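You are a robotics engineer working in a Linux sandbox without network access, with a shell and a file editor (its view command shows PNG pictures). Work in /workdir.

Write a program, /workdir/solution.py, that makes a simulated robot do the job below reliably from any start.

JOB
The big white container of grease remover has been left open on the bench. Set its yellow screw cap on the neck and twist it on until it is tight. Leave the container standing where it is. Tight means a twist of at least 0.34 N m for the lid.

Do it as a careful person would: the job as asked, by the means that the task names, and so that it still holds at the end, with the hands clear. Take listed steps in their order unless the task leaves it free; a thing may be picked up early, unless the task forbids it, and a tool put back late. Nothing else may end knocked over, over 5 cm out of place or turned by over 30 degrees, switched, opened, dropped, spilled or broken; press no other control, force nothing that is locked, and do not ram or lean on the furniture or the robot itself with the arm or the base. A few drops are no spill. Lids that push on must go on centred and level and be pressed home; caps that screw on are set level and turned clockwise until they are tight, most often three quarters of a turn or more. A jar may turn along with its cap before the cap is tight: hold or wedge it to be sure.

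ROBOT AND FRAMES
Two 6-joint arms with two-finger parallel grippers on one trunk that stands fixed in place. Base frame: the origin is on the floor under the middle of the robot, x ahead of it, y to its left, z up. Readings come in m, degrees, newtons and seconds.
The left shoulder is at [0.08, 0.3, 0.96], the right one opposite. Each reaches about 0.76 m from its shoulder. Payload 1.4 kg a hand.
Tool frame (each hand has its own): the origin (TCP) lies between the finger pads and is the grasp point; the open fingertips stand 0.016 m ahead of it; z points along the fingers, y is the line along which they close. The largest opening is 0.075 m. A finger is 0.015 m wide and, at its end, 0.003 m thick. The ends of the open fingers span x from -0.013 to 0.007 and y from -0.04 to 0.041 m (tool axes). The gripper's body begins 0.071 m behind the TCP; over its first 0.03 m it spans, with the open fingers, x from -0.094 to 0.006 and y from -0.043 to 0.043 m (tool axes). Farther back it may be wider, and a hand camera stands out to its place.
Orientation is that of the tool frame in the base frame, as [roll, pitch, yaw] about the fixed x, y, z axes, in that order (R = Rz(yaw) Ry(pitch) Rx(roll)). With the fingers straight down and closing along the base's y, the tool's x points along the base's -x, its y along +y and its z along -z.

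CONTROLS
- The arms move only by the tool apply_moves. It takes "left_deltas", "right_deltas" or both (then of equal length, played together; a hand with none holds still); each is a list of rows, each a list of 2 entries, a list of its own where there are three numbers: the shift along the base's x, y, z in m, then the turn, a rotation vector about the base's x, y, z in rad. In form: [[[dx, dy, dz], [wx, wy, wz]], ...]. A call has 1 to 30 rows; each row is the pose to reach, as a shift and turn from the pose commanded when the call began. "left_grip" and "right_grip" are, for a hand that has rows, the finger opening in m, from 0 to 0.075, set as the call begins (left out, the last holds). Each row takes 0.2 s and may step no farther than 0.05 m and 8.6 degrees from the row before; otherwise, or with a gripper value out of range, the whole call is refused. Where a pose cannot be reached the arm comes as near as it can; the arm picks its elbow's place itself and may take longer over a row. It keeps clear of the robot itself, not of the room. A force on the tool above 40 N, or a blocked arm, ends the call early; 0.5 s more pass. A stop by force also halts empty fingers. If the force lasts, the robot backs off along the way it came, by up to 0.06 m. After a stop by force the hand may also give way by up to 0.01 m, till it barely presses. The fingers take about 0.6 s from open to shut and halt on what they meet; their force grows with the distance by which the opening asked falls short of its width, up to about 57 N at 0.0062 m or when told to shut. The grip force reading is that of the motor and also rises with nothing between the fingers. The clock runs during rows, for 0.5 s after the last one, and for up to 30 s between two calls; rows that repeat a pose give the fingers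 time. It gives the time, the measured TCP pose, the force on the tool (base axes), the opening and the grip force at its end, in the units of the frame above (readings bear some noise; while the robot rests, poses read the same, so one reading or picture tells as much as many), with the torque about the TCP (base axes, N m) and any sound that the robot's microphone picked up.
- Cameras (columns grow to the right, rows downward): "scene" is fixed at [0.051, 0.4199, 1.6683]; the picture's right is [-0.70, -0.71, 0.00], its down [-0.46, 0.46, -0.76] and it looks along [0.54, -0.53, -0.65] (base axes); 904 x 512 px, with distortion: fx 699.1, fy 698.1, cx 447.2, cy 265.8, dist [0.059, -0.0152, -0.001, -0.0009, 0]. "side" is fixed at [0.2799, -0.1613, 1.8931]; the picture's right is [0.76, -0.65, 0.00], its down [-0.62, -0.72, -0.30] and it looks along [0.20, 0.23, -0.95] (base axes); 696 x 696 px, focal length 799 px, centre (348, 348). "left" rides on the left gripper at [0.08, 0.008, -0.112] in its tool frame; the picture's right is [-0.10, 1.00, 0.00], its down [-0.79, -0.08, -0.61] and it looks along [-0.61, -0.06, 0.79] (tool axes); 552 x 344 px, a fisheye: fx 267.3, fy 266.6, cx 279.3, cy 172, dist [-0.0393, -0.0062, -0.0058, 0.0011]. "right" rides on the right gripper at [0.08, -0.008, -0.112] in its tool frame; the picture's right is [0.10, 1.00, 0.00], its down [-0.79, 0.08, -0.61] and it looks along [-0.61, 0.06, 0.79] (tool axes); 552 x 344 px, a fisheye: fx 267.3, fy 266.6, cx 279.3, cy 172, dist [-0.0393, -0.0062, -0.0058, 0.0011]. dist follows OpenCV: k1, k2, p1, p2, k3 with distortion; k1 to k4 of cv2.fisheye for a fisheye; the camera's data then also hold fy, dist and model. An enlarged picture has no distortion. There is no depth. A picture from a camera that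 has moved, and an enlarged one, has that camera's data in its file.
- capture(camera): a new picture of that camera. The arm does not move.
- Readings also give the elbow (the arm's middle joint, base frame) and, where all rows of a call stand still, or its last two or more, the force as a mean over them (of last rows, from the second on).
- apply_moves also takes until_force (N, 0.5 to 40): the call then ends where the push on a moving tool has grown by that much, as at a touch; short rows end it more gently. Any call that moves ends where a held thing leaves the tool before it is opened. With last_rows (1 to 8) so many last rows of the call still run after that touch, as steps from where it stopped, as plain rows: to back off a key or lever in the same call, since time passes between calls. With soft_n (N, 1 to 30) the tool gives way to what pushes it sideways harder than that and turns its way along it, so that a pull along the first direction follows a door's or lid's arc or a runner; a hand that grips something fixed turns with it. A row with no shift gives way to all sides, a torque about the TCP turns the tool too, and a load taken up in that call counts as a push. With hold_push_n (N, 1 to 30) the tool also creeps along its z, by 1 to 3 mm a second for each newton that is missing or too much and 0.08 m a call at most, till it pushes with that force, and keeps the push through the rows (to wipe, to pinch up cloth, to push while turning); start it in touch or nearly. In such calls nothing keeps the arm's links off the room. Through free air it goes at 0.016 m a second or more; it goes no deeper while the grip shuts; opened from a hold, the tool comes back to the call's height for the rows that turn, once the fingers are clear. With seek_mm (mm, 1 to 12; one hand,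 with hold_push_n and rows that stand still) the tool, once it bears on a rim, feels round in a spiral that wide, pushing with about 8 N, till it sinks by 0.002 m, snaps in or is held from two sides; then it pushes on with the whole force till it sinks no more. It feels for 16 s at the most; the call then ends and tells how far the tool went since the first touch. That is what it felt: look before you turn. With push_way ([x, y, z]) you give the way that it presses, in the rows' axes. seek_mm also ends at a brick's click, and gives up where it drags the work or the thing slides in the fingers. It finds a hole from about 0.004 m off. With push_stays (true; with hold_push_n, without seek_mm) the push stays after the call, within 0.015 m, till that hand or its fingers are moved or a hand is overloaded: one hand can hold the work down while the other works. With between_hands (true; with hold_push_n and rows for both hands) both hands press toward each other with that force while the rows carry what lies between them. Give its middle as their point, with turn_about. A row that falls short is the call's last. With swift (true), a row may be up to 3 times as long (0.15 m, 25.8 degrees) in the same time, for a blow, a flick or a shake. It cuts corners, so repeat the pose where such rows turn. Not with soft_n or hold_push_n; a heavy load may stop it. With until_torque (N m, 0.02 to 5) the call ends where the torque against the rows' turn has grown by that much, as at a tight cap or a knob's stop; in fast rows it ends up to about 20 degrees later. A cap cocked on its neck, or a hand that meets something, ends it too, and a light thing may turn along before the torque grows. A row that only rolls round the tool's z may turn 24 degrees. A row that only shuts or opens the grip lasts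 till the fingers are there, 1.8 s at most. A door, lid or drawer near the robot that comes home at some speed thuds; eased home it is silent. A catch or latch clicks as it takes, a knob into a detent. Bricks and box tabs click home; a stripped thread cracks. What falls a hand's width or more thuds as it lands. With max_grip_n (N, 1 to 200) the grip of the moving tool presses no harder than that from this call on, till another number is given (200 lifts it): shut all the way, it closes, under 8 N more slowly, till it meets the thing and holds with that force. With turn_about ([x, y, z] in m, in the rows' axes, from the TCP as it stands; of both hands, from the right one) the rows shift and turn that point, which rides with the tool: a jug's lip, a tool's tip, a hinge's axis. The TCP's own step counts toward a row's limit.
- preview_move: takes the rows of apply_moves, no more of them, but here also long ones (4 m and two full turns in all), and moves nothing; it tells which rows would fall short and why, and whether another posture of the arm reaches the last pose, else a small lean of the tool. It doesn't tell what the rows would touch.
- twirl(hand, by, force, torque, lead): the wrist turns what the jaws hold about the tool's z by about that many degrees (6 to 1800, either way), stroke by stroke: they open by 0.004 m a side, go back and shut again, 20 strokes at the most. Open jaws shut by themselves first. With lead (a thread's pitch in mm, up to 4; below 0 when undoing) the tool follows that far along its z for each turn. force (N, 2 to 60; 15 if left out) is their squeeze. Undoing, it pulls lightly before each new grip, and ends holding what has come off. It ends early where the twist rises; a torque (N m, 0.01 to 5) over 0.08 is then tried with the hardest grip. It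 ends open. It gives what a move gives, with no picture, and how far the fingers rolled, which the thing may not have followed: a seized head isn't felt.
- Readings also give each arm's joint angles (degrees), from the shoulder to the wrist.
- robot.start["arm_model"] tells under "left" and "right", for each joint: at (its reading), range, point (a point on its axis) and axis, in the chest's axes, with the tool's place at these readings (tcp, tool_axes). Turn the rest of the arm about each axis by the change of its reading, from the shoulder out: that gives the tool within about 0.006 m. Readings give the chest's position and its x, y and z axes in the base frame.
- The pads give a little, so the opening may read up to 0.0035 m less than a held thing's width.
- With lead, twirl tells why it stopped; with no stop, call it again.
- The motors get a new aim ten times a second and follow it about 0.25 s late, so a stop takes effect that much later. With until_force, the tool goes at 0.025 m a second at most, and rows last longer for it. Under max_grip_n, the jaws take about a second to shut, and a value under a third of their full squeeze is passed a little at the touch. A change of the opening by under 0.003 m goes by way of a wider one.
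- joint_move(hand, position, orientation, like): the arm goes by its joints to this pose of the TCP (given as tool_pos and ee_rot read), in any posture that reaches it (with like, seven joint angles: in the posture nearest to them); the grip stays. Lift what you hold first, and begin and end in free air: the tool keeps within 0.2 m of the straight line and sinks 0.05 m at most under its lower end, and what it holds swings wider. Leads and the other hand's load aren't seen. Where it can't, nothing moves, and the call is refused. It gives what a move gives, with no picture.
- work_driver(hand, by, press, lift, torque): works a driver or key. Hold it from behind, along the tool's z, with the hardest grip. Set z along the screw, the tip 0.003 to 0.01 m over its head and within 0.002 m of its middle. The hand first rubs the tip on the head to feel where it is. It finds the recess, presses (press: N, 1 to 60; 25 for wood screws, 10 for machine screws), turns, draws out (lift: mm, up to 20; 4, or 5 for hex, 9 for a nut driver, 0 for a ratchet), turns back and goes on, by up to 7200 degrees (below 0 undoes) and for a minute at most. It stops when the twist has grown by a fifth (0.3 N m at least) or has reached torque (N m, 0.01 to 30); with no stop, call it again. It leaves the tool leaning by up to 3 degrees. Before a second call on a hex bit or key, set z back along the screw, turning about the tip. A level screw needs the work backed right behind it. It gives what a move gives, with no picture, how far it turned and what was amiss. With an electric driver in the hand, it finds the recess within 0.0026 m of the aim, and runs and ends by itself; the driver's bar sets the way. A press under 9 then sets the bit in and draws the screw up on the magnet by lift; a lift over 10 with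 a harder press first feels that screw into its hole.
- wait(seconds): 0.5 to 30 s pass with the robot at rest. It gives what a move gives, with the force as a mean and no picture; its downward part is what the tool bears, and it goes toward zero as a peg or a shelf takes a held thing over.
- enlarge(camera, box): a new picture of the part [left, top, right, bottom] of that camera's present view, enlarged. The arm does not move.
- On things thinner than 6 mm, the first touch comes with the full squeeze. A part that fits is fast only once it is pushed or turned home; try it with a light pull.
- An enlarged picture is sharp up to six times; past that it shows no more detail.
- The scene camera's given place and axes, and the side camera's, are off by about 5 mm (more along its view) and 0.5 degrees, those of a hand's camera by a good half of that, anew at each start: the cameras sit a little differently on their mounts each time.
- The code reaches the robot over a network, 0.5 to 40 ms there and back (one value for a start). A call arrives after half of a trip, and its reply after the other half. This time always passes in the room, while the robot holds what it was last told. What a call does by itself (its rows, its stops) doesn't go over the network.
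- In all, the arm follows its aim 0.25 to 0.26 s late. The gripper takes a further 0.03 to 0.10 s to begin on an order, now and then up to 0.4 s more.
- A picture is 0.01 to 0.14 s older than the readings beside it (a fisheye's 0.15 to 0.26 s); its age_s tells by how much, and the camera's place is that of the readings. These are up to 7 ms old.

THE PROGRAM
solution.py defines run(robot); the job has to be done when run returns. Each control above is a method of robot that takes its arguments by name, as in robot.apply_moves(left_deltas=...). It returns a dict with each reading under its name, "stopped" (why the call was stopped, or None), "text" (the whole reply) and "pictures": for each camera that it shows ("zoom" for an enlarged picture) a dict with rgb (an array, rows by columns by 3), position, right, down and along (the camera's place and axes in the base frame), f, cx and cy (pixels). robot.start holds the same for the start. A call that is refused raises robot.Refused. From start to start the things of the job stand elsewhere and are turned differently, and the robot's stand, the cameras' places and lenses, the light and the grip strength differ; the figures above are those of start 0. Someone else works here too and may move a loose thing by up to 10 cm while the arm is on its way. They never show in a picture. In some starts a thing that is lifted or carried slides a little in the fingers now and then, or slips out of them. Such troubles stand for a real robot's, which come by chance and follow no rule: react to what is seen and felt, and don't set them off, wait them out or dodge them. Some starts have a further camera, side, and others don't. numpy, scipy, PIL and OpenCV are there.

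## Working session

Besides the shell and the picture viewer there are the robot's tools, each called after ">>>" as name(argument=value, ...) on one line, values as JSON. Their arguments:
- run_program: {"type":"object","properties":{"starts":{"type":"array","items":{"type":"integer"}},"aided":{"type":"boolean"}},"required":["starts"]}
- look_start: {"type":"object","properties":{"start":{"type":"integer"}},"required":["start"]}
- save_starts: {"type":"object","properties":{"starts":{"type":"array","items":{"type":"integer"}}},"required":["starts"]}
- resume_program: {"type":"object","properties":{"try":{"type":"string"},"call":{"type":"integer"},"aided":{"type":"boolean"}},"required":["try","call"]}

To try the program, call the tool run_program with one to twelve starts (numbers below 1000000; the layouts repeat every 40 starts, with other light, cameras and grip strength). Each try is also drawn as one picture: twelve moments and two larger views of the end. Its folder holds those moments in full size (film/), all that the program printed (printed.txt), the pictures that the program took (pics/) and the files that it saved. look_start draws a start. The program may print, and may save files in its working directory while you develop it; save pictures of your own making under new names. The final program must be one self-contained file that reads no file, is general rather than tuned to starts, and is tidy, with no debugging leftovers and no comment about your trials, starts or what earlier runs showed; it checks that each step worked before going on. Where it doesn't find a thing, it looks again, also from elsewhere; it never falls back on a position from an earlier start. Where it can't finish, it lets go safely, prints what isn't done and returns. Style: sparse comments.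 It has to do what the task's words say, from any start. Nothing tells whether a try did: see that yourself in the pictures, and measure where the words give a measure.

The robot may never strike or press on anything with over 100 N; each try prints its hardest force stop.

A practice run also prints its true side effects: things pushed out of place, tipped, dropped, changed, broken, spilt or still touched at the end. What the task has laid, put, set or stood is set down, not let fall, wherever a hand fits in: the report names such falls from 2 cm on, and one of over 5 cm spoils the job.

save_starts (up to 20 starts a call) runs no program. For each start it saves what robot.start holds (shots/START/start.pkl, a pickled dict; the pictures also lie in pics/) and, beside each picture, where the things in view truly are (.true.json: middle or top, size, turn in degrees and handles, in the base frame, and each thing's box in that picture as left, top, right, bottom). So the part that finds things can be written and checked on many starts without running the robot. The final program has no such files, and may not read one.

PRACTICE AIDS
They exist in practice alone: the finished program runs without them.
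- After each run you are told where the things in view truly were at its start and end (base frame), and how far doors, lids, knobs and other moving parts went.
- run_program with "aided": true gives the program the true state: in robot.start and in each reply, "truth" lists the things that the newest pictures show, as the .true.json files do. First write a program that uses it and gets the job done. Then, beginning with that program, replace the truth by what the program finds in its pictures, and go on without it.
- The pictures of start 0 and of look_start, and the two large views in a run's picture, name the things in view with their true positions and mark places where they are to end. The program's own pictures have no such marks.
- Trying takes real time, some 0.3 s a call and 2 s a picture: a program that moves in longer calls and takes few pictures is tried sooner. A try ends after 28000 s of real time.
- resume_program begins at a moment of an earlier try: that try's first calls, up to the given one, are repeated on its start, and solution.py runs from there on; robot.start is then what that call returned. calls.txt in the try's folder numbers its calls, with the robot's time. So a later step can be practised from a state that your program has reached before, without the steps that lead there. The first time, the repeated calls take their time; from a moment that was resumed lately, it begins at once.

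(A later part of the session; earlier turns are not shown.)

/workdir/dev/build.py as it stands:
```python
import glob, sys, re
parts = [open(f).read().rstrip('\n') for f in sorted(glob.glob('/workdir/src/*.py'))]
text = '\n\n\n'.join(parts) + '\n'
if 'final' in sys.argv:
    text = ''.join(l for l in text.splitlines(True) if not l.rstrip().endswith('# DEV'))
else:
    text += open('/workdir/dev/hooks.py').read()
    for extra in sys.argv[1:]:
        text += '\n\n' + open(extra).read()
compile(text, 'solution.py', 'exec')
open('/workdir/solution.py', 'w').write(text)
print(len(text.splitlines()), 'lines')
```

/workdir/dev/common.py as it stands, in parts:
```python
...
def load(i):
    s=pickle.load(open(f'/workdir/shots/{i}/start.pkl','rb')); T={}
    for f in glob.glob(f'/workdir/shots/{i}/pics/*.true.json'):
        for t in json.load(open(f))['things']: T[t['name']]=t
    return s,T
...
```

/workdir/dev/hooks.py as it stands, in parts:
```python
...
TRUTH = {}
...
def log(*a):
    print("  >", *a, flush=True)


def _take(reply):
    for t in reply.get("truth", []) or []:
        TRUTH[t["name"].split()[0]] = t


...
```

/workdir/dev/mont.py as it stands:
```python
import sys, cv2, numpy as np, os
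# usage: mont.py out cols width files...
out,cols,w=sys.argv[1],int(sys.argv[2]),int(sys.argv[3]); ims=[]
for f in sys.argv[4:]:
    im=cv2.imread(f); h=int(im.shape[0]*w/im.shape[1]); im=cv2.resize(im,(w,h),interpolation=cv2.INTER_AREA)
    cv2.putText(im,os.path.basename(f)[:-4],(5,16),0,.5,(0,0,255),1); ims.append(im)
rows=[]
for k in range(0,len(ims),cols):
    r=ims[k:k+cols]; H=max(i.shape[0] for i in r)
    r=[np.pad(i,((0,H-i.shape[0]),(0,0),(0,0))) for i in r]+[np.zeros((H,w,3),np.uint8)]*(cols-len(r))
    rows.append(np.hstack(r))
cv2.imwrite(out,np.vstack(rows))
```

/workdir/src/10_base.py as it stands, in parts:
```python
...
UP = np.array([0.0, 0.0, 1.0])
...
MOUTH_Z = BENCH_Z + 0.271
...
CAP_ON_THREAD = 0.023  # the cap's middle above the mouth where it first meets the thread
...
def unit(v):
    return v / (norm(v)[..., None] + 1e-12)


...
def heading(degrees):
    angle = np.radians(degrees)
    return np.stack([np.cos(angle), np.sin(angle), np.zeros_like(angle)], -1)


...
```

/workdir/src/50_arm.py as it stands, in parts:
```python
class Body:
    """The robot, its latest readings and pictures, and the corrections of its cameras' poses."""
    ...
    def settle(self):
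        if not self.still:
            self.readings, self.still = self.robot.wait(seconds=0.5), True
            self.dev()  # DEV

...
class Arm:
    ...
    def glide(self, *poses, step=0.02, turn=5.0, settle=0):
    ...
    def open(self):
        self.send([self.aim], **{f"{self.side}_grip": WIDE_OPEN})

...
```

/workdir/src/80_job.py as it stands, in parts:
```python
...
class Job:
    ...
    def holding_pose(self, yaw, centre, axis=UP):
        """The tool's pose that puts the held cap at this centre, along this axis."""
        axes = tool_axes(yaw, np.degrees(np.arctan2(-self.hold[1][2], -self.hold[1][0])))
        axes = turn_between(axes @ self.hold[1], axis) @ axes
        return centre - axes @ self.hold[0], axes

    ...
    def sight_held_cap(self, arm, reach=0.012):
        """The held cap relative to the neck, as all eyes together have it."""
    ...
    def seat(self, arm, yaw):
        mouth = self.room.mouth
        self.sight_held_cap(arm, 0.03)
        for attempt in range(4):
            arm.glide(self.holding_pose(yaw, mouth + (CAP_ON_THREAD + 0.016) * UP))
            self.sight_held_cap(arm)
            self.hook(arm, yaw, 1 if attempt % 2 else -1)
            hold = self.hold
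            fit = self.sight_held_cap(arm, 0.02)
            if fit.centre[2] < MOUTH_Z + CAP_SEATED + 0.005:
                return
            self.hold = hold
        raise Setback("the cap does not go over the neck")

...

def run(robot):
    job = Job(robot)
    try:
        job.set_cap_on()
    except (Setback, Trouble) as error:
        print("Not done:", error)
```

```bash
cd /workdir; cut -c1-230 runs/017_start14/printed.txt | head -90; ls runs/017_start14
```

```text
  > jug side 0.61 [0.6125 0.0875 1.071 ] [0.6137 0.0867 1.0646] 0.95 234 [ 0.5427 -0.0848  0.811 ]
  > jug scene 0.53 [0.615 0.095 1.071] [0.6108 0.0877 1.0779] 0.92 54 [ 0.5448 -0.0793  0.811 ]
  > survey 0.48200000000000015 [0.6113 0.0857 1.071 ] 234 [ 0.5427 -0.0848  0.811 ]
  > plan left 8 [0.1052] [-14.544]
  > neck side [0.6137 0.0866 1.0647] [ 0.0001 -0.0002  1.    ] 0.96
  > neck scene [0.6108 0.0878 1.0779] [-0.0001 -0.0007  1.    ] 0.9
t12 r n30 [ 0.6184 -0.172   1.1628] [ 65.3  17.  -59.1] F[ 1  1 -1] Mz-0.05 w75.1 lid [0.54 -0.09 0.811] y-90.0 t0 jug[0.611 0.083] y-128.0 t0  
t15 r n13 [ 0.5644 -0.1264  1.3208] [ -90.7 -158.4  -68.6] F[-2  0 -4] Mz-0.04 w75.1 lid [0.54 -0.09 0.811] y-90.0 t0 jug[0.611 0.083] y-128.0 t0  
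  > neck right [0.6581 0.0028 1.1464] [-0.012   0.0131  0.9998] 0.44
t19 r n10 [ 0.6144 -0.1887  1.3005] [ 21.3 -10.8 -79.9] F[ 1 -1 -1] Mz0.04 w75.1 lid [0.54 -0.09 0.811] y-90.0 t0 jug[0.611 0.083] y-128.0 t0  
  > neck right [0.6045 0.0959 1.0714] [ 0.077  -0.0524  0.9956] 0.77
  > neck right [0.6113 0.0864 1.0706] [-0.0006 -0.002   1.    ] 0.79
t25 l n19 [ 0.4398 -0.0583  0.8935] [-14.5  26.2  -0.1] F[0 2 2] Mz-0.08 w75.1 lid [0.54 -0.09 0.811] y-90.0 t0 jug[0.611 0.083] y-128.0 t0  
  > jug side 0.61 [0.6125 0.0875 1.071 ] [0.6137 0.0867 1.0646] 0.95 234 [ 0.5427 -0.0849  0.811 ]
  > own left True 0.88 [ 0.5317 -0.1047  0.8403] d [100.7 -21.9 -52.9] tilt [-3.9  0.4] err [1.3 0.6 0.2 0.5 0.5]
  > calibrate left [ 11.   19.9 -29.3] [-2.7  2.6 -1.   1.9 -1.6  1.2] [-0.8  0.3  0.1 -1.   0.2]
t28 l n4 [ 0.5079 -0.0993  0.8838] [-16.2  22.   -0.4] F[-5  5  2] Mz0.05 w75.1 lid [0.54 -0.09 0.811] y-90.0 t0 jug[0.611 0.083] y-128.0 t0  
  > own left True 0.88 [ 0.5409 -0.0828  0.8076] d [ 19.9   2.2 -49.6] tilt [-0.8  0.2] err [0.9 0.3 0.2 0.5 0.5]
  > calibrate left [ 1.8 -1.9  3.4] [-2.9  2.5 -2.1  3.4 -2.6  0.7] [-0.2  0.1 -0.  -0.6  0.2]
t31 l n6 [ 0.5241 -0.1015  0.8393] [-15.2   4.3  -1.4] F[-4  3  3] Mz0.03 w75.1 lid [0.54 -0.09 0.811] y-90.0 t0 jug[0.611 0.083] y-128.0 t0  
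t32 l n1 [ 0.5234 -0.1006  0.8364] [-15.    4.6  -1.2] F[ 2 -2 -2] Mz0.03 w75.1 lid [0.54 -0.09 0.811] y-90.0 t0 jug[0.611 0.083] y-128.0 t0  
t34 l n1 [ 0.523  -0.1008  0.8359] [-15.    4.7  -1.2] F[-1  1  2] Mz0.00 w46.2 lid [0.539 -0.094 0.811] y-91.0 t0 jug[0.611 0.083] y-128.0 t0  
t36 l n7 [ 0.5217 -0.0984  0.9432] [-15.    4.4  -1.1] F[ 0 -1 -3] Mz-0.04 w46.2 lid [0.537 -0.092 0.917] y-91.0 t0 jug[0.611 0.083] y-128.0 t0  
  > own left True 0.75 [ 0.5342 -0.0851  0.9159] d [-6.6 -2.8 -3.5] tilt [-2.9  1.1] err [1.  0.5 0.6 1.  0.9]
t41 l n19 [0.5223 0.1012 1.1414] [-21.7   4.3   0.9] F[0 0 0] Mz0.01 w45.9 lid rel[-81 22 46] y-99.0 t3 jug[0.611 0.083] y-128.0 t0  
  > own left True 0.96 [0.5302 0.1137 1.1225] d [-4.4 -3.2 -1.3] tilt [-3.3  0.1] err [0.8 0.5 0.5 0.8 0.8]
  > neck right [0.6111 0.0848 1.0713] [0.0001 0.0035 1.    ] 0.83
  > moved 0.00021145231732416837
  > held True 0.58 3 [-81.1  21.7  44.9] tilt [-3.8  0.2] 3.8 err [0.2 0.3 0.6 1.1 1.5] surprise [-0.  -6.2 -6.6] 1.3 lid rel[-81 22 46] y-99.0 t3 jug[0.611 0.083] y-128.0 t0
t44 l n5 [0.6048 0.0753 1.1391] [-21.8   7.4   0.1] F[-7  2 -4] Mz0.05 w45.9 lid rel[0 -3 44] y-99.0 t1 jug[0.611 0.083] y-128.0 t0  
  > held True 0.5 3 [ 0.2 -3.3 44.7] tilt [1.  1.5] 1.8 err [0.1 0.2 0.2 0.6 0.5] surprise [-0.7 -3.9  5.2] 2.1 lid rel[0 -3 44] y-99.0 t1 jug[0.611 0.083] y-128.0 t0
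t47 l n2 [0.6028 0.0752 1.1258] [-21.1   7.5   7.9] F[ 6 -1  1] Mz-0.04 w45.9 lid rel[0 0 29] y-99.0 t7 jug[0.611 0.083] y-128.0 t0  
t47 l n1 [0.6026 0.0735 1.1259] [-21.5   7.2   7.7] F[ 6 -2  2] Mz0.06 w45.9 lid rel[0 -2 29] y-99.0 t6 jug[0.611 0.083] y-128.0 t0  
  > held True 0.5 3 [ 0.  -2.2 29.7] tilt [-1.7 -6.2] 6.4 err [0.1 0.2 0.2 0.9 0.7] surprise [1.5 3.  0.4] 0.7 lid rel[0 -2 29] y-99.0 t6 jug[0.611 0.083] y-128.0 t0
t50 l n1 [0.6015 0.0721 1.1275] [-20.9   6.5   7.2] F[ 9 -4  3] Mz-0.01 w45.9 lid rel[-1 -3 31] y-99.0 t6 jug[0.611 0.083] y-128.0 t0  
  > held True 0.5 3 [-0.9 -3.6 30.9] tilt [-2.1 -5.7] 6.1 err [0.1 0.2 0.2 0.8 0.6] surprise [-0.3  0.2 -0.1] 0.2 lid rel[-1 -3 31] y-99.0 t6 jug[0.611 0.083] y-128.0 t0
t52 l n2 [0.6014 0.0728 1.117 ] [-21.1   6.3   7. ] F[-5  2  2] Mz0.04 w45.9 lid rel[-2 -4 22] y-99.0 t6 jug[0.611 0.083] y-128.0 t0  
t54 l n5 [0.6026 0.0749 1.1166] [-21.7   5.9   7. ] F[-2 -1  3] Mz0.03 w45.9 lid rel[-1 -4 22] y-100.0 t6 jug[0.611 0.083] y-128.0 t0  
t55 l n4 [0.6047 0.0743 1.1189] [-21.7   3.4   1.4] F[-1  1  5] Mz-0.02 w45.9 lid rel[1 -3 25] y-99.0 t4 jug[0.612 0.082] y-128.0 t1  
  > held True 0.58 3 [ 2.  -3.6 24.6] tilt [-3.2 -0. ] 3.2 err [0.1 0.2 0.2 0.7 0.5] surprise [-0.4 -2.2  1.1] 0.8 lid rel[1 -3 24] y-99.0 t4 jug[0.612 0.082] y-128.0 t1
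t57 l n2 [0.6033 0.0768 1.1349] [-21.4   6.4   1.5] F[-2  0 -4] Mz0.04 w45.9 lid rel[0 -1 39] y-99.0 t1 jug[0.611 0.083] y-128.0 t0  
  > held True 0.5 3 [-0.3 -1.7 39.1] tilt [-0.1 -0.4] 0.4 err [0.1 0.2 0.2 0.7 0.5] surprise [-0.6 -2.7 -0.9] 0.2 lid rel[0 -1 39] y-99.0 t1 jug[0.611 0.083] y-128.0 t0
t59 l n2 [0.6063 0.0825 1.1282] [-22.1   6.1  -4.4] F[-3  1  0] Mz-0.01 w45.9 lid rel[2 5 33] y-99.0 t6 jug[0.611 0.083] y-128.0 t0  
  > held True 0.5 3 [ 2.1  4.6 33.4] tilt [1.8 5.1] 5.4 err [0.1 0.2 0.2 0.6 0.5] surprise [-0.1 -0.4 -0.1] 0.2 lid rel[2 5 33] y-99.0 t6 jug[0.611 0.083] y-128.0 t0
t62 l n2 [0.6075 0.0828 1.1175] [-22.2   5.7  -4.6] F[-4  1  1] Mz0.02 w45.9 lid rel[3 4 23] y-99.0 t6 jug[0.611 0.083] y-128.0 t0  
t63 l n5 [0.606  0.0797 1.1184] [-21.6   4.9  -4.8] F[ 7 -2  3] Mz-0.08 w45.9 lid rel[3 4 23] y-98.0 t6 jug[0.611 0.083] y-128.0 t0  
t65 l n4 [0.6069 0.0791 1.1189] [-21.3   3.3   0.9] F[1 1 4] Mz0.01 w45.9 lid rel[5 2 24] y-99.0 t4 jug[0.611 0.083] y-128.0 t0  
  > held True 0.58 3 [ 4.9  2.4 24.6] tilt [-3.3  0.4] 3.3 err [0.1 0.2 0.2 0.7 0.5] surprise [1.1 2.1 1.9] 0.7 lid rel[5 2 24] y-99.0 t4 jug[0.611 0.083] y-128.0 t0
t67 l n2 [0.6046 0.0784 1.1332] [-21.8   6.5   1.1] F[-3  2 -4] Mz-0.01 w45.9 lid rel[2 3 37] y-99.0 t0 jug[0.611 0.083] y-128.0 t0  
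  > held True 0.5 3 [ 1.6  2.7 37.4] tilt [ 0.1 -0.1] 0.2 err [0.1 0.2 0.2 0.7 0.5] surprise [ 1.   2.9 -0.1] 0.1 lid rel[2 3 37] y-99.0 t0 jug[0.611 0.083] y-128.0 t0
t69 l n2 [0.6006 0.072  1.13  ] [-21.2   6.1   7. ] F[ 5 -2  2] Mz0.01 w45.9 lid rel[-2 -4 33] y-99.0 t6 jug[0.611 0.083] y-128.0 t0  
  > held True 0.54 3 [-1.7 -3.9 33.4] tilt [-2.8 -5.6] 6.3 err [0.1 0.2 0.2 0.8 0.7] surprise [-0.1  0.   0.9] 0.5 lid rel[-2 -4 33] y-99.0 t6 jug[0.611 0.083] y-128.0 t0
t72 l n2 [0.6002 0.0717 1.1188] [-21.2   6.5   6.8] F[-1  0  2] Mz-0.03 w45.9 lid rel[-2 -4 24] y-99.0 t6 jug[0.611 0.083] y-128.0 t0  
t73 l n5 [0.6029 0.0748 1.1168] [-21.7   6.1   6.6] F[-2  0  4] Mz0.04 w45.9 lid rel[-1 -4 22] y-100.0 t5 jug[0.611 0.083] y-128.0 t0  
t74 l n4 [0.6045 0.0733 1.1188] [-21.7   3.5   1.2] F[-1  0  5] Mz-0.04 w45.9 lid rel[1 -3 25] y-99.0 t3 jug[0.612 0.082] y-128.0 t1  
  > held True 0.62 3 [ 2.1 -3.7 24.4] tilt [-3.1 -0.1] 3.1 err [0.1 0.2 0.2 0.6 0.5] surprise [-0.4 -1.4  1.3] 0.8 lid rel[1 -3 24] y-99.0 t3 jug[0.612 0.082] y-128.0 t1
t77 l n2 [0.6032 0.0765 1.1366] [-21.4   6.5   1.2] F[ 8 -3  2] Mz-0.08 w45.9 lid rel[0 -1 40] y-99.0 t0 jug[0.611 0.083] y-128.0 t0  
  > held True 0.5 3 [-0.  -1.  40.6] tilt [-0.1 -0.6] 0.6 err [0.1 0.2 0.2 0.7 0.5] surprise [-1.  -2.6 -1.1] 0.5 lid rel[0 -1 41] y-99.0 t0 jug[0.611 0.083] y-128.0 t0
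t79 l n2 [0.6061 0.083  1.1283] [-22.    6.   -5.2] F[ 3 -2  2] Mz0.01 w45.9 lid rel[2 4 33] y-99.0 t7 jug[0.611 0.083] y-128.0 t0  
  > held True 0.46 3 [ 1.9  4.1 33. ] tilt [2.  5.5] 5.8 err [0.1 0.2 0.2 0.6 0.5] surprise [ 0.3 -0.5  0.1] 0.2 lid rel[2 4 33] y-99.0 t7 jug[0.611 0.083] y-128.0 t0
t82 l n2 [0.6066 0.0827 1.1164] [-22.1   6.   -5.2] F[0 0 4] Mz-0.01 w45.9 lid rel[2 4 22] y-99.0 t7 jug[0.611 0.083] y-128.0 t0  
t83 l n5 [0.6052 0.0786 1.1166] [-22.    5.2  -5.4] F[1 0 4] Mz-0.06 w45.9 lid rel[2 3 22] y-99.0 t7 jug[0.611 0.083] y-128.0 t0  
t84 l n4 [0.606  0.0772 1.1188] [-22.1   3.1   0.2] F[ 4 -1  5] Mz-0.06 w45.9 lid rel[2 1 24] y-100.0 t4 jug[0.613 0.082] y-128.0 t1  
  > held True 0.58 3 [ 3.3  0.  24.3] tilt [-2.8  1.5] 3.1 err [0.1 0.2 0.2 0.7 0.5] surprise [0.4 1.4 2.3] 0.2 lid rel[2 1 24] y-100.0 t4 jug[0.612 0.082] y-128.0 t1
Not done: the cap does not go over the neck
calls.txt
film
film.png
held_01.png
held_02.png
held_03.png
held_04.png
held_05.png
held_06.png
held_07.png
held_08.png
held_09.png
held_10.png
held_11.png
held_12.png
held_13.png
held_14.png
pics
printed.txt
solution.py
```

```bash
cd /workdir; cat >> dev/hooks.py <<'EOF'


import pickle


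class Counting:
    def __init__(self, robot, count=0):
        self._robot, self.count = robot, count

    def __getattr__(self, name):
        thing = getattr(self._robot, name)
        if name in ("apply_moves", "wait", "capture", "enlarge"):
            def call(**k):
                self.count += 1
                return thing(**k)
            return call
        return thing


def _freeze(o):
    return {k: v for k, v in vars(o).items() if k not in ("robot", "body", "room", "arms", "readings", "latest")}


def checkpoint(job, name, **extra):
    latest = {c: {**vars(v), "edge_maps": {}, "patches": None} for c, v in job.body.latest.items()}
    state = [_freeze(job), _freeze(job.body), _freeze(job.room), [_freeze(a) for a in job.arms], latest, extra, job.body.robot.count, dict(TRUTH)]
    pickle.dump(state, open(f"{name}.pkl", "wb"))
    log("checkpoint", name, "call", job.body.robot.count)


def restore(robot, path):
    def make(cls, d):
        o = cls.__new__(cls)
        vars(o).update(d)
        return o
    j, b, r, arms, latest, extra, count, truth = pickle.load(open(path, "rb"))
    TRUTH.update(truth)
    job = make(Job, j)
    job.body, job.room, job.arms = make(Body, b), make(Room, r), [make(Arm, a) for a in arms]
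    job.body.robot, job.body.readings = Counting(robot, count), robot.start
    job.body.latest = {c: make(View, v) for c, v in latest.items()}
    for a in job.arms:
        a.body = job.body
    return job, extra
EOF
python - <<'EOF'
f='/workdir/src/80_job.py'; s=open(f).read()
s=s.replace('''def run(robot):
''','''def run(robot):
    robot = Counting(robot)  # DEV
''')
s=s.replace('''        self.sight_held_cap(arm, 0.03)
        for attempt''','''        self.sight_held_cap(arm, 0.03)
        arm.glide(self.holding_pose(yaw, mouth + (CAP_ON_THREAD + 0.016) * UP))  # DEV
        self.sight_held_cap(arm)  # DEV
        self.body.still = False; self.body.settle()  # DEV
        checkpoint(self, "hover", k=self.arms.index(arm), yaw=yaw)  # DEV
        return  # DEV
        for attempt''')
open(f,'w').write(s)
EOF
python dev/build.py
```

```text
1220 lines
```

>>> run_program(starts=[14,5,9], aided=true)

```text
start 14: the program ran to its end; ended at 46 s after 46 calls; force stops 0; side effects: degreaser/cap is still touched; picture: runs/018_start14/film.png
truly, at the start (base frame, m): grease remover container middle [0.611, 0.083, 0.941], turned -128.0 degrees; lid middle [0.54, -0.09, 0.811], turned -90.0 degrees; tool drawer middle [0.653, -0.13, 0.687], slid to 0.0 (shut 0.0, open 0.36)
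truly, at the end (base frame, m): grease remover container middle [0.611, 0.083, 0.941], turned -128.0 degrees; lid middle [0.612, 0.081, 1.114], turned -98.0 degrees; height gauge lever middle [0.898, 0.007, 0.938], turned to -0.0 degrees (shut 0.0, open 60.0); gauge platen middle [0.9, 0.05, 0.838], slid to -0.0 (shut 0.0, open 0.055); height gauge middle [0.92, 0.05, 0.905], turned -90.0 degrees; inspection pad middle [0.812, -0.15, 0.804], turned -87.0 degrees
truly, parts that move: tool drawer slides from 0 (shut) to 360 (open) mm: 0 at the start, 0 to 0 on the way, 0 at the end; height gauge lever turns from 0 (shut) to 60 (open) degrees: -0 at the start, -0 to -0 on the way, -0 at the end; gauge platen slides from 0 (shut) to 55 (open) mm: -0 at the start, -0 to -0 on the way, -0 at the end
521  0.9979] 0.38
t18 r n10 [ 0.6157 -0.1882  1.3006] [ 19.  -13.4 -79.7] F[ 0 -1 -3] Mz0.06 w75.1 lid [0.54 -0.09 0.811] y-90.0 t0 jug[0.611 0.083] y-128.0 t0  
  > neck right [0.6039 0.0954 1.0719] [ 0.0776 -0.0524  0.9956] 0.81
  > neck right [0.6113 0.0857 1.071 ] [ 0.0002 -0.0005  1.    ] 0.81
t24 l n19 [ 0.441  -0.0587  0.8941] [-14.8  26.2   0.1] F[ 0 -1  1] Mz-0.08 w75.1 lid [0.54 -0.09 0.811] y-90.0 t0 jug[0.611 0.083] y-128.0 t0  
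  > jug side 0.61 [0.6125 0.0875 1.071 ] [0.6137 0.0867 1.0646] 0.95 234 [ 0.5427 -0.0849  0.811 ]
  > own left True 0.88 [ 0.5318 -0.1049  0.8403] d [ 99.7 -21.6 -53.4] tilt [-3.9  0.4] err [1.3 0.6 0.2 0.5 0.5]
  > calibrate left [ 10.9  20.1 -29.3] [-2.7  2.6 -1.   2.  -1.6  1.2] [-0.8  0.3  0.1 -1.   0.2]
t28 l n4 [ 0.5072 -0.0993  0.883 ] [-16.1  22.1  -0.5] F[-6  6  2] Mz0.07 w75.1 lid [0.54 -0.09 0.811] y-90.0 t0 jug[0.611 0.083] y-128.0 t0  
  > own left True 0.88 [ 0.5409 -0.0826  0.8078] d [ 20.5   2.4 -48.8] tilt [-0.7  0.1] err [1.  0.3 0.2 0.5 0.6]
  > calibrate left [ 1.9 -2.2  3.2] [-2.9  2.5 -2.1  3.4 -2.6  0.7] [-0.2  0.1 -0.  -0.6  0.2]
t31 l n6 [ 0.5228 -0.1013  0.8382] [-15.1   4.3  -1.2] F[-3  3  4] Mz0.03 w75.1 lid [0.54 -0.09 0.811] y-90.0 t0 jug[0.611 0.083] y-128.0 t0  
t33 l n1 [ 0.523  -0.1012  0.8384] [-15.1   4.3  -1.2] F[-2  2  3] Mz0.01 w46.2 lid [0.538 -0.095 0.811] y-90.0 t0 jug[0.611 0.083] y-128.0 t0  
t35 l n7 [ 0.5221 -0.0986  0.9464] [-15.1   4.2  -1.4] F[ 1 -1 -3] Mz0.00 w46.2 lid [0.537 -0.093 0.918] y-91.0 t0 jug[0.611 0.083] y-128.0 t0  
  > own left True 0.88 [ 0.5365 -0.0861  0.9178] d [-4.8 -3.  -4.8] tilt [-1.9  0.8] err [0.8 0.4 0.5 0.8 0.7]
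t40 l n19 [0.5218 0.1009 1.1428] [-21.6   4.2   0.7] F[ 5 -3  2] Mz0.05 w46.2 lid rel[-81 21 44] y-98.0 t1 jug[0.611 0.083] y-128.0 t0  
  > own left True 0.96 [0.5307 0.1126 1.1211] d [-3.3 -3.6 -3.8] tilt [-0.4  0.7] err [0.6 0.3 0.4 0.7 0.7]
  > neck right [0.6114 0.0843 1.0713] [0.0042 0.     1.    ] 0.88
  > moved 0.0005192043833040981
  > held True 0.54 3 [-81.   20.5  44.4] tilt [0.3 2.1] 2.1 err [0.2 0.2 0.2 0.7 0.5] surprise [-0.5 -6.4 -5.7] 1.4 lid rel[-81 21 44] y-98.0 t1 jug[0.611 0.083] y-128.0 t0
t44 l n5 [0.6031 0.0767 1.14  ] [-21.6   4.4   2.5] F[-9  3 -4] Mz0.04 w46.2 lid rel[1 -3 42] y-98.0 t1 jug[0.611 0.083] y-128.0 t0  
  > held True 0.5 3 [ 0.6 -2.8 43. ] tilt [-0.2 -1.1] 1.1 err [0.1 0.2 0.2 0.6 0.5] surprise [-0.6 -3.6  4.7] 1.5 lid rel[1 -2 43] y-98.0 t1 jug[0.611 0.083] y-128.0 t0
  > checkpoint hover call 46

start 5: the program ran to its end; ended at 57 s after 52 calls; force stops 0; side effects: none; picture: runs/018_start5/film.png
truly, at the start (base frame, m): grease remover container middle [0.754, 0.102, 0.941], turned 78.0 degrees; lid middle [0.63, 0.033, 0.811], turned -90.0 degrees; tool drawer middle [0.703, -0.13, 0.687], slid to 0.0 (shut 0.0, open 0.36)
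truly, at the end (base frame, m): grease remover container middle [0.754, 0.102, 0.941], turned 78.0 degrees; lid middle [0.589, 0.11, 0.811], turned -68.0 degrees; tool drawer middle [0.703, -0.13, 0.687], slid to 0.0 (shut 0.0, open 0.36); gauge platen middle [0.95, 0.05, 0.838], slid to -0.0 (shut 0.0, open 0.055); inspection pad middle [0.862, -0.15, 0.804], turned -87.0 degrees; height gauge lever middle [0.948, 0.007, 0.938], turned to -0.0 degrees (shut 0.0, open 60.0); height gauge middle [0.97, 0.05, 0.905], turned -90.0 degrees; rubber stamp middle [0.97, -0.095, 0.839], turned -90.0 degrees
truly, parts that move: tool drawer slides from 0 (shut) to 360 (open) mm: 0 at the start, 0 to 0 on the way, 0 at the end; height gauge lever turns from 0 (shut) to 60 (open) degrees: -0 at the start, -0 to -0 on the way, -0 at the end; gauge platen slides from 0 (shut) to 55 (open) mm: -0 at the start, -0 to -0 on the way, -0 at the end; height gauge zero button slides from 0 (shut) to 4 (open) mm: -0 at the start, -0 to -0 on the way, -0 at the end
8 0.3 0.2 0.5 0.5]
t22 r n6 [0.5965 0.1128 0.843 ] [41.9 38.2  0.6] F[-12 -10   1] Mz-0.03 w45.8 lid [0.589 0.109 0.84] y-66.0 t2 jug[0.754 0.102] y78.0 t0  
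  > own right True 0.79 [0.5853 0.1197 0.8393] d [ 2.5  2.1 -4. ] tilt [ 0.3 -0.1] err [0.6 0.6 0.1 0.4 0.5]
t25 r n4 [0.5986 0.1123 0.8154] [41.8 37.5  0.5] F[0 0 2] Mz-0.05 w45.8 lid [0.59 0.11 0.812] y-66.0 t2 jug[0.754 0.102] y78.0 t0  
t26 r n1 [0.5981 0.1121 0.8122] [41.9 37.8  0.6] F[-5 -3  2] Mz-0.04 w74.6 lid [0.589 0.11 0.811] y-68.0 t0 jug[0.754 0.102] y78.0 t0  
t28 r n8 [0.5365 0.0695 0.9181] [42.2 38.9  0.6] F[7 5 0] Mz-0.02 w74.9 lid [0.589 0.11 0.811] y-68.0 t0 jug[0.754 0.102] y78.0 t0  
t32 r n17 [ 0.4084 -0.3009  0.885 ] [ 1.5 89.9  3.9] F[ 5  1 -1] Mz-0.04 w74.9 lid [0.589 0.11 0.811] y-68.0 t0 jug[0.754 0.102] y78.0 t0  
  > jug side 0.56 [0.7525 0.105  1.071 ] [0.7545 0.1043 1.0667] 0.98 78 [0.5885 0.1116 0.811 ]
  > jug scene 0.55 [0.7525 0.1125 1.071 ] [0.7601 0.1076 1.0624] 0.91 78 [0.592  0.1195 0.811 ]
  > survey 0.5300000000000002 [0.7531 0.1026 1.071 ] 78 [0.5885 0.1116 0.811 ]
  > plan left 2 [0.09] [-3.6259]
  > neck side [0.7545 0.1043 1.0667] [0.     0.0002 1.    ] 0.96
  > neck scene [0.7604 0.1074 1.0621] [ 0.0002 -0.0006  1.    ] 0.92
t43 r n30 [ 0.7198 -0.1395  1.1588] [ 64.7   7.3 -75.4] F[-4 -1  0] Mz-0.05 w74.9 lid [0.589 0.11 0.811] y-68.0 t0 jug[0.754 0.102] y78.0 t0  
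t46 r n10 [ 0.6744 -0.093   1.2637] [ -91.1 -164.5  -58.4] F[-4  0 -1] Mz-0.07 w74.9 lid [0.589 0.11 0.811] y-68.0 t0 jug[0.754 0.102] y78.0 t0  
  > neck right [0.7511 0.1247 1.062 ] [ 0.0972 -0.0348  0.9947] 0.95
  > neck right [0.7531 0.1026 1.071 ] [ 0.0004 -0.0002  1.    ] 0.95
t52 l n21 [0.4841 0.1199 0.8924] [-3.5 26.3  0.4] F[ 4 -3 -1] Mz0.04 w74.9 lid [0.589 0.11 0.811] y-68.0 t0 jug[0.754 0.102] y78.0 t0  
  > jug side 0.54 [0.7525 0.105  1.071 ] [0.7545 0.1043 1.0667] 0.97 78 [0.5885 0.1116 0.811 ]
  > own left True 0.96 [0.5897 0.0973 0.8343] d [107.5 -15.4 -57.9] tilt [-3.5  1.4] err [1.4 0.3 0.2 0.5 0.5]
  > calibrate left [ -1.3  14.3 -23.3] [-1.4  2.1 -1.   2.3 -0.4 -0.1] [-0.6  0.1  0.1 -0.7  0. ]
t56 l n5 [0.5633 0.0997 0.875 ] [-4.6 22.6 -1.5] F[-5  2  2] Mz0.02 w74.9 lid [0.589 0.11 0.811] y-68.0 t0 jug[0.754 0.102] y78.0 t0  
  > own left True 1.0 [0.5872 0.1175 0.8083] d [ 22.2   6.3 -46.8] tilt [-0.6 -0.3] err [1.  0.2 0.2 0.5 0.5]
  > calibrate left [ 1.2 -5.9  2.7] [-1.2  2.  -2.   3.6 -1.3 -0.1] [-0.2  0.1 -0.  -0.5  0.1]
Not done: a pose is out of the left arm's reach

start 9: the program ran to its end; ended at 61 s after 66 calls; force stops 0; side effects: degreaser/cap is still touched; picture: runs/018_start9/film.png
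truly, at the start (base frame, m): grease remover container middle [0.63, -0.05, 0.941], turned -132.0 degrees; lid middle [0.63, -0.243, 0.811], turned -90.0 degrees; tool drawer middle [0.703, -0.13, 0.687], slid to 0.0 (shut 0.0, open 0.36)
truly, at the end (base frame, m): grease remover container middle [0.63, -0.05, 0.941], turned -132.0 degrees; lid middle [0.553, -0.078, 1.123], turned -72.0 degrees; height gauge lever middle [0.948, 0.007, 0.938], turned to -0.0 degrees (shut 0.0, open 60.0)
truly, parts that move: tool drawer slides from 0 (shut) to 360 (open) mm: 0 at the start, 0 to 0 on the way, 0 at the end; air valve turns from 0 (shut) to 90 (open) degrees: 0 at the start, 0 to 0 on the way, 0 at the end; height gauge lever turns from 0 (shut) to 60 (open) degrees: -0 at the start, -0 to -0 on the way, -0 at the end; gauge platen slides from 0 (shut) to 55 (open) mm: -0 at the start, -0 to -0 on the way, -0 at the end; belt speed dial turns from 0 (shut) to 120 (open) degrees: 60 at the start, 60 to 60 on the way, 60 at the end; reset button slides from 0 (shut) to 4 (open) mm: -0 at the start, -0 to -0 on the way, -0 at the end
4 ] 0.96 228 [ 0.5821 -0.2373  0.811 ]
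  > survey 0.5340000000000003 [ 0.6344 -0.0496  1.071 ] 228 [ 0.5886 -0.2407  0.811 ]
  > plan right 8 [0.11] [6.3956]
  > neck side [ 0.6339 -0.0496  1.0721] [ 0.     -0.0001  1.    ] 0.95
  > neck scene [ 0.6287 -0.0455  1.0639] [-0.0003  0.      1.    ] 0.98
t39 l n24 [0.5619 0.105  1.2138] [-134.8  100.3   58.2] F[ 8 -2  7] Mz0.08 w75.1 lid [0.582 -0.241 0.811] y-90.0 t0 jug[0.63 -0.05] y-132.0 t0  
  > neck left [ 0.6425 -0.0927  1.036 ] [ 0.0965 -0.2095  0.973 ] 0.64
  > neck left [ 0.632  -0.0433  1.074 ] [ 0.0064 -0.0116  0.9999] 0.62
t45 r n22 [ 0.4802 -0.2529  0.8879] [ 6.  27.4  1.9] F[-1 -1  0] Mz0.00 w75.1 lid [0.582 -0.241 0.811] y-90.0 t0 jug[0.63 -0.05] y-132.0 t0  
  > jug side 0.61 [ 0.635 -0.05   1.071] [ 0.6339 -0.0496  1.0722] 0.95 228 [ 0.5886 -0.2407  0.811 ]
  > own right True 1.04 [ 0.5891 -0.2382  0.8091] d [106.5   2.6 -83. ] tilt [ 0.4 -0.5] err [1.3 0.3 0.4 0.5 0.5]
  > calibrate right [-0.6 -2.5  1.9] [ 0.4 -0.4  0.2 -1.1  1.1 -2. ] [ 0.1  0.  -0.   0.1 -0. ]
t49 r n5 [ 0.5612 -0.2416  0.8452] [ 6.1 27.3  2.2] F[-4  0  1] Mz0.04 w75.1 lid [0.582 -0.241 0.811] y-90.0 t0 jug[0.63 -0.05] y-132.0 t0  
  > own right True 0.58 [ 0.5879 -0.2403  0.8117] d [ 24.1  -0.5 -39.5] tilt [-0.5  1.6] err [0.9 0.2 0.2 0.5 0.6]
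  > calibrate right [ 0.6 -0.3 -0.7] [ 0.1 -0.3 -0.3 -0.3  1.  -0.4] [-0.1  0.  -0.  -0.3  0.1]
t52 r n6 [ 0.5841 -0.2394  0.8064] [7.1 8.6 0.6] F[-3  0  4] Mz-0.04 w75.1 lid [0.582 -0.241 0.811] y-90.0 t0 jug[0.63 -0.05] y-132.0 t0  
t53 r n1 [ 0.5842 -0.2386  0.8053] [7.5 8.6 0.6] F[-1 -1  2] Mz-0.03 w46.7 lid [0.582 -0.239 0.811] y-89.0 t0 jug[0.63 -0.05] y-132.0 t0  
t55 r n7 [ 0.5852 -0.2373  0.9163] [7.5 8.  0.4] F[ 0 -1 -4] Mz0.03 w46.7 lid [0.582 -0.238 0.922] y-89.0 t1 jug[0.63 -0.05] y-132.0 t0  
  > own right True 0.62 [ 0.5856 -0.2385  0.9201] d [-2.   0.7 -2.2] tilt [-3.3 -1.6] err [1.3 0.4 0.8 1.2 1. ]
t60 r n15 [ 0.5566 -0.08    1.1185] [24.5  8.6  0.9] F[5 1 2] Mz0.06 w46.7 lid rel[-77 -28 52] y-72.0 t0 jug[0.63 -0.05] y-132.0 t0  
  > own right True 0.42 [ 0.5518 -0.0828  1.1209] d [-5.8  1.  -4.1] tilt [-5.1 -2.6] err [1.6 0.8 1.  1.2 1.1]
  > neck left [ 0.6347 -0.0493  1.0708] [-0.0001  0.0004  1.    ] 0.63
  > moved 0.0004401414069959197
  > held False 0.33 3 [-77.9 -29.7  59.9] tilt [ 2.8 19.2] 19.8 err [0.3 0.2 0.3 2.6 1.3] surprise [ 4.7  3.5 10. ] 24.9 lid rel[-77 -28 52] y-72.0 t0 jug[0.63 -0.05] y-132.0 t0
Not done: the cap in the hand is not clearly seen
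```

```bash
cd /workdir; ls -d runs/* | tail -3
```

```text
runs/018_start14
runs/018_start5
runs/018_start9
```

```bash
cd /workdir; cat > dev/x1.py <<'EOF'
def run(robot):
    job, e = restore(robot, "/workdir/runs/018_start14/hover.pkl")
    arm, yaw = job.arms[e["k"]], e["yaw"]
    def quiet(self, arguments=None): _take(self.readings)
    Body.dev = quiet
    f, l = heading(yaw), heading(yaw + 90)
    def jug(): return np.r_[TRUTH["grease"]["centre"][:2], MOUTH_Z]
    def st():
        d = (np.array(TRUTH["lid"]["centre"]) - jug()) * 1e3
        return f"({d@f:.0f},{d@l:.0f},{d[2]:.0f} t{TRUTH['lid']['tilt']} j{TRUTH['grease']['tilt']})"
    def pose(x, y, z, tx=0, ty=0):
        return job.holding_pose(yaw, job.room.mouth + 0.001 * (x * f + y * l + z * UP) + CAP_ON_THREAD * UP, unit(UP + np.radians(tx) * f + np.radians(ty) * l))
    def recentre():
        arm.glide(pose(0, -5, 12), pose(0, 0, 8))
        p, R = arm.pose()
        true = np.array(TRUTH["lid"]["centre"]) - jug() + job.room.mouth
        job.hold = (true - p) @ R, job.hold[1]
    recentre(); recentre()
    for name in ("zig", "pitch+", "pitch-", "wobble"):
        for ex, ey in ((0, 0), (2, 0), (0, 2), (0, -2), (-2, 1)):
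            P = lambda x, y, z, tx=0, ty=0: pose(x + ex, y + ey, z, tx, ty)
            s = ""
            if name == "zig":
                arm.glide(P(0, -5, 12), P(0, 0, 6)); s += st()
                arm.glide(P(0, 0, -5)); s += st()
                for ys in ((0, 1, 2, 3, 4, 5), (3, 1, -1, -3, -5, -6, -7, -8)):
                    arm.glide(*[P(3 * (-1) ** k, y, -6) for k, y in enumerate(ys)], step=0.0035); s += st()
                arm.glide(P(0, 0, -12), P(0, 0, -16)); s += st()
            if name.startswith("pitch"):
                g = 1 if name[-1] == "+" else -1
                arm.glide(P(3.5 * g, -5, 12, 5 * g), P(3.5 * g, 0, 6, 5 * g)); s += st()
                arm.glide(P(3.5 * g, 0, -4, 5 * g)); s += st()
                arm.glide(*[P((2 - 1.5 * k) * g, 0, -4 - 0.5 * k, 5 * g) for k in range(5)]); s += st()
                arm.glide(P(-4 * g, 0, -8, 2.5 * g), P(-3 * g, 0, -10, 0), P(0, 0, -16)); s += st()
            if name == "wobble":
                arm.glide(P(0, -5, 12), P(0, 0, 6)); s += st()
                arm.glide(P(0, 0, -5)); s += st()
                for _ in range(2):
                    arm.glide(*[P(-3 * np.cos(a), -5 * np.sin(a), -6, 4 * np.cos(a), 4 * np.sin(a)) for a in np.linspace(0, 2 * np.pi, 13)[1:]]); s += st()
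                arm.glide(P(0, 0, -12), P(0, 0, -16)); s += st()
            print(name, ex, ey, s, TRUTH["grease"]["centre"][:2], TRUTH["lid"]["yaw"], job.body.readings.get("heard") or "", flush=True)
            arm.glide(pose(0, 0, -8), pose(0, 0, 0), pose(0, 0, 14))
            job.room.mouth = job.room.mouth * [0, 0, 1] + jug() * [1, 1, 0]
            recentre(); recentre()
EOF
python dev/build.py dev/x1.py; p=runs/018_start9/pics; ls $p | grep png | tail -14 | tr '\n' ' '; python dev/mont.py dev/v.png 4 330 $(ls $p/*.png | grep -v -e 000_ | tail -16)
```

```text
1266 lines
050_side.png 052_zoom.png 053_right.png 054_zoom.png 057_right.png 058_zoom.png 064_right.png 065_zoom.png 069_right.png 070_zoom.png 071_zoom.png 072_zoom.png 073_zoom.png 074_zoom.png 
```

>>> resume_program(try="018_start14", call=46, aided=true)

```text
start 14: the program ran to its end; ended at 241 s after 152 calls; force stops 0; side effects: degreaser/cap is still touched; picture: runs/019_start14/film.png
truly, at the start (base frame, m): grease remover container middle [0.611, 0.083, 0.941], turned -128.0 degrees; lid middle [0.54, -0.09, 0.811], turned -90.0 degrees; tool drawer middle [0.653, -0.13, 0.687], slid to 0.0 (shut 0.0, open 0.36)
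truly, at the end (base frame, m): grease remover container middle [0.611, 0.084, 0.941], turned -128.0 degrees; lid middle [0.611, 0.083, 1.099], turned -102.0 degrees; height gauge lever middle [0.898, 0.007, 0.938], turned to -0.0 degrees (shut 0.0, open 60.0); gauge platen middle [0.9, 0.05, 0.838], slid to -0.0 (shut 0.0, open 0.055); height gauge middle [0.92, 0.05, 0.905], turned -90.0 degrees; inspection pad middle [0.812, -0.15, 0.804], turned -87.0 degrees
truly, parts that move: tool drawer slides from 0 (shut) to 360 (open) mm: 0 at the start, 0 to 0 on the way, 0 at the end; height gauge lever turns from 0 (shut) to 60 (open) degrees: -0 at the start, -0 to -0 on the way, -0 at the end; gauge platen slides from 0 (shut) to 55 (open) mm: -0 at the start, -0 to -0 on the way, -0 at the end
zig 0 0 (1,1,28 t1 j0)(1,1,23 t1 j0)(-0,3,23 t2 j0)(-1,-4,23 t2 j0)(0,-3,24 t2 j0) [0.611, 0.083] -98.0 
zig 2 0 (3,0,27 t0 j0)(3,1,23 t1 j0)(1,5,24 t2 j0)(1,-3,23 t2 j0)(4,-2,24 t3 j0) [0.611, 0.083] -98.0 
zig 0 2 (2,2,31 t1 j0)(1,3,23 t1 j0)(-1,7,23 t1 j0)(-1,1,21 t1 j0)(1,0,11 t0 j0) [0.611, 0.083] -99.0 
zig 0 -2 (1,0,28 t0 j0)(-0,1,15 t0 j0)(-0,1,13 t0 j0)(-1,-0,13 t0 j0)(0,-1,12 t1 j0) [0.611, 0.083] -98.0 
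zig -2 1 (1,1,26 t0 j0)(-0,1,18 t0 j0)(-0,1,16 t1 j0)(-1,-0,16 t1 j0)(0,0,12 t1 j0) [0.611, 0.083] -99.0 
pitch+ 0 0 (6,-1,27 t1 j0)(5,-0,23 t1 j0)(-1,-0,18 t1 j0)(0,0,10 t4 j0) [0.611, 0.083] -101.0 
pitch+ 2 0 (7,1,28 t1 j0)(7,1,23 t1 j0)(1,0,23 t0 j0)(0,-1,9 t4 j0) [0.612, 0.083] -101.0 
pitch+ 0 2 (5,1,29 t1 j0)(6,2,23 t1 j0)(-1,2,23 t1 j0)(0,0,9 t4 j0) [0.611, 0.083] -101.0 
pitch+ 0 -2 (5,-1,29 t1 j0)(5,-1,23 t1 j0)(-2,-2,23 t0 j0)(0,0,15 t5 j0) [0.611, 0.083] -100.0 
pitch+ -2 1 (4,1,28 t1 j0)(4,1,23 t0 j0)(-0,1,22 t0 j0)(-0,1,12 t5 j0) [0.611, 0.083] -101.0 
pitch- 0 0 (-1,1,23 t5 j0)(-2,0,22 t6 j0)(0,-1,20 t5 j0)(-0,1,11 t1 j0) [0.611, 0.083] -101.0 
pitch- 2 0 (0,0,24 t5 j0)(-1,1,19 t5 j0)(2,-0,19 t5 j1)(1,0,12 t1 j0) [0.611, 0.083] -101.0 
pitch- 0 2 (-1,1,27 t5 j0)(-3,1,23 t5 j0)(1,0,20 t5 j1)(-0,1,11 t1 j0) [0.611, 0.083] -102.0 
pitch- 0 -2 (-3,-1,26 t5 j0)(-3,-1,22 t5 j0)(1,-1,19 t5 j0)(-1,-1,12 t1 j0) [0.611, 0.083] -101.0 
pitch- -2 1 (-4,0,23 t4 j0)(-4,0,23 t6 j0)(0,0,17 t5 j0)(0,0,10 t1 j0) [0.611, 0.083] -101.0 
wobble 0 0 (1,1,29 t1 j0)(-0,1,14 t1 j0)(0,0,17 t4 j0)(0,0,16 t4 j0)(0,0,8 t0 j0) [0.612, 0.083] -101.0 
wobble 2 0 (2,-0,30 t3 j0)(3,0,24 t4 j0)(-0,1,22 t1 j0)(-1,-1,18 t2 j0)(0,0,7 t0 j0) [0.611, 0.083] -101.0 
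wobble 0 2 (1,3,28 t4 j0)(2,3,25 t5 j0)(-1,-0,19 t1 j0)(-1,-0,18 t1 j0)(0,0,9 t3 j0) [0.612, 0.083] -102.0 
wobble 0 -2 (-0,-2,26 t3 j0)(-0,-2,24 t4 j0)(-1,3,23 t1 j0)(-1,-0,20 t1 j0)(0,0,7 t0 j0) [0.611, 0.084] -101.0 
wobble -2 1 (0,0,26 t2 j0)(0,0,17 t2 j0)(0,0,15 t1 j0)(0,0,15 t1 j0)(0,0,7 t0 j0) [0.612, 0.084] -102.0
```

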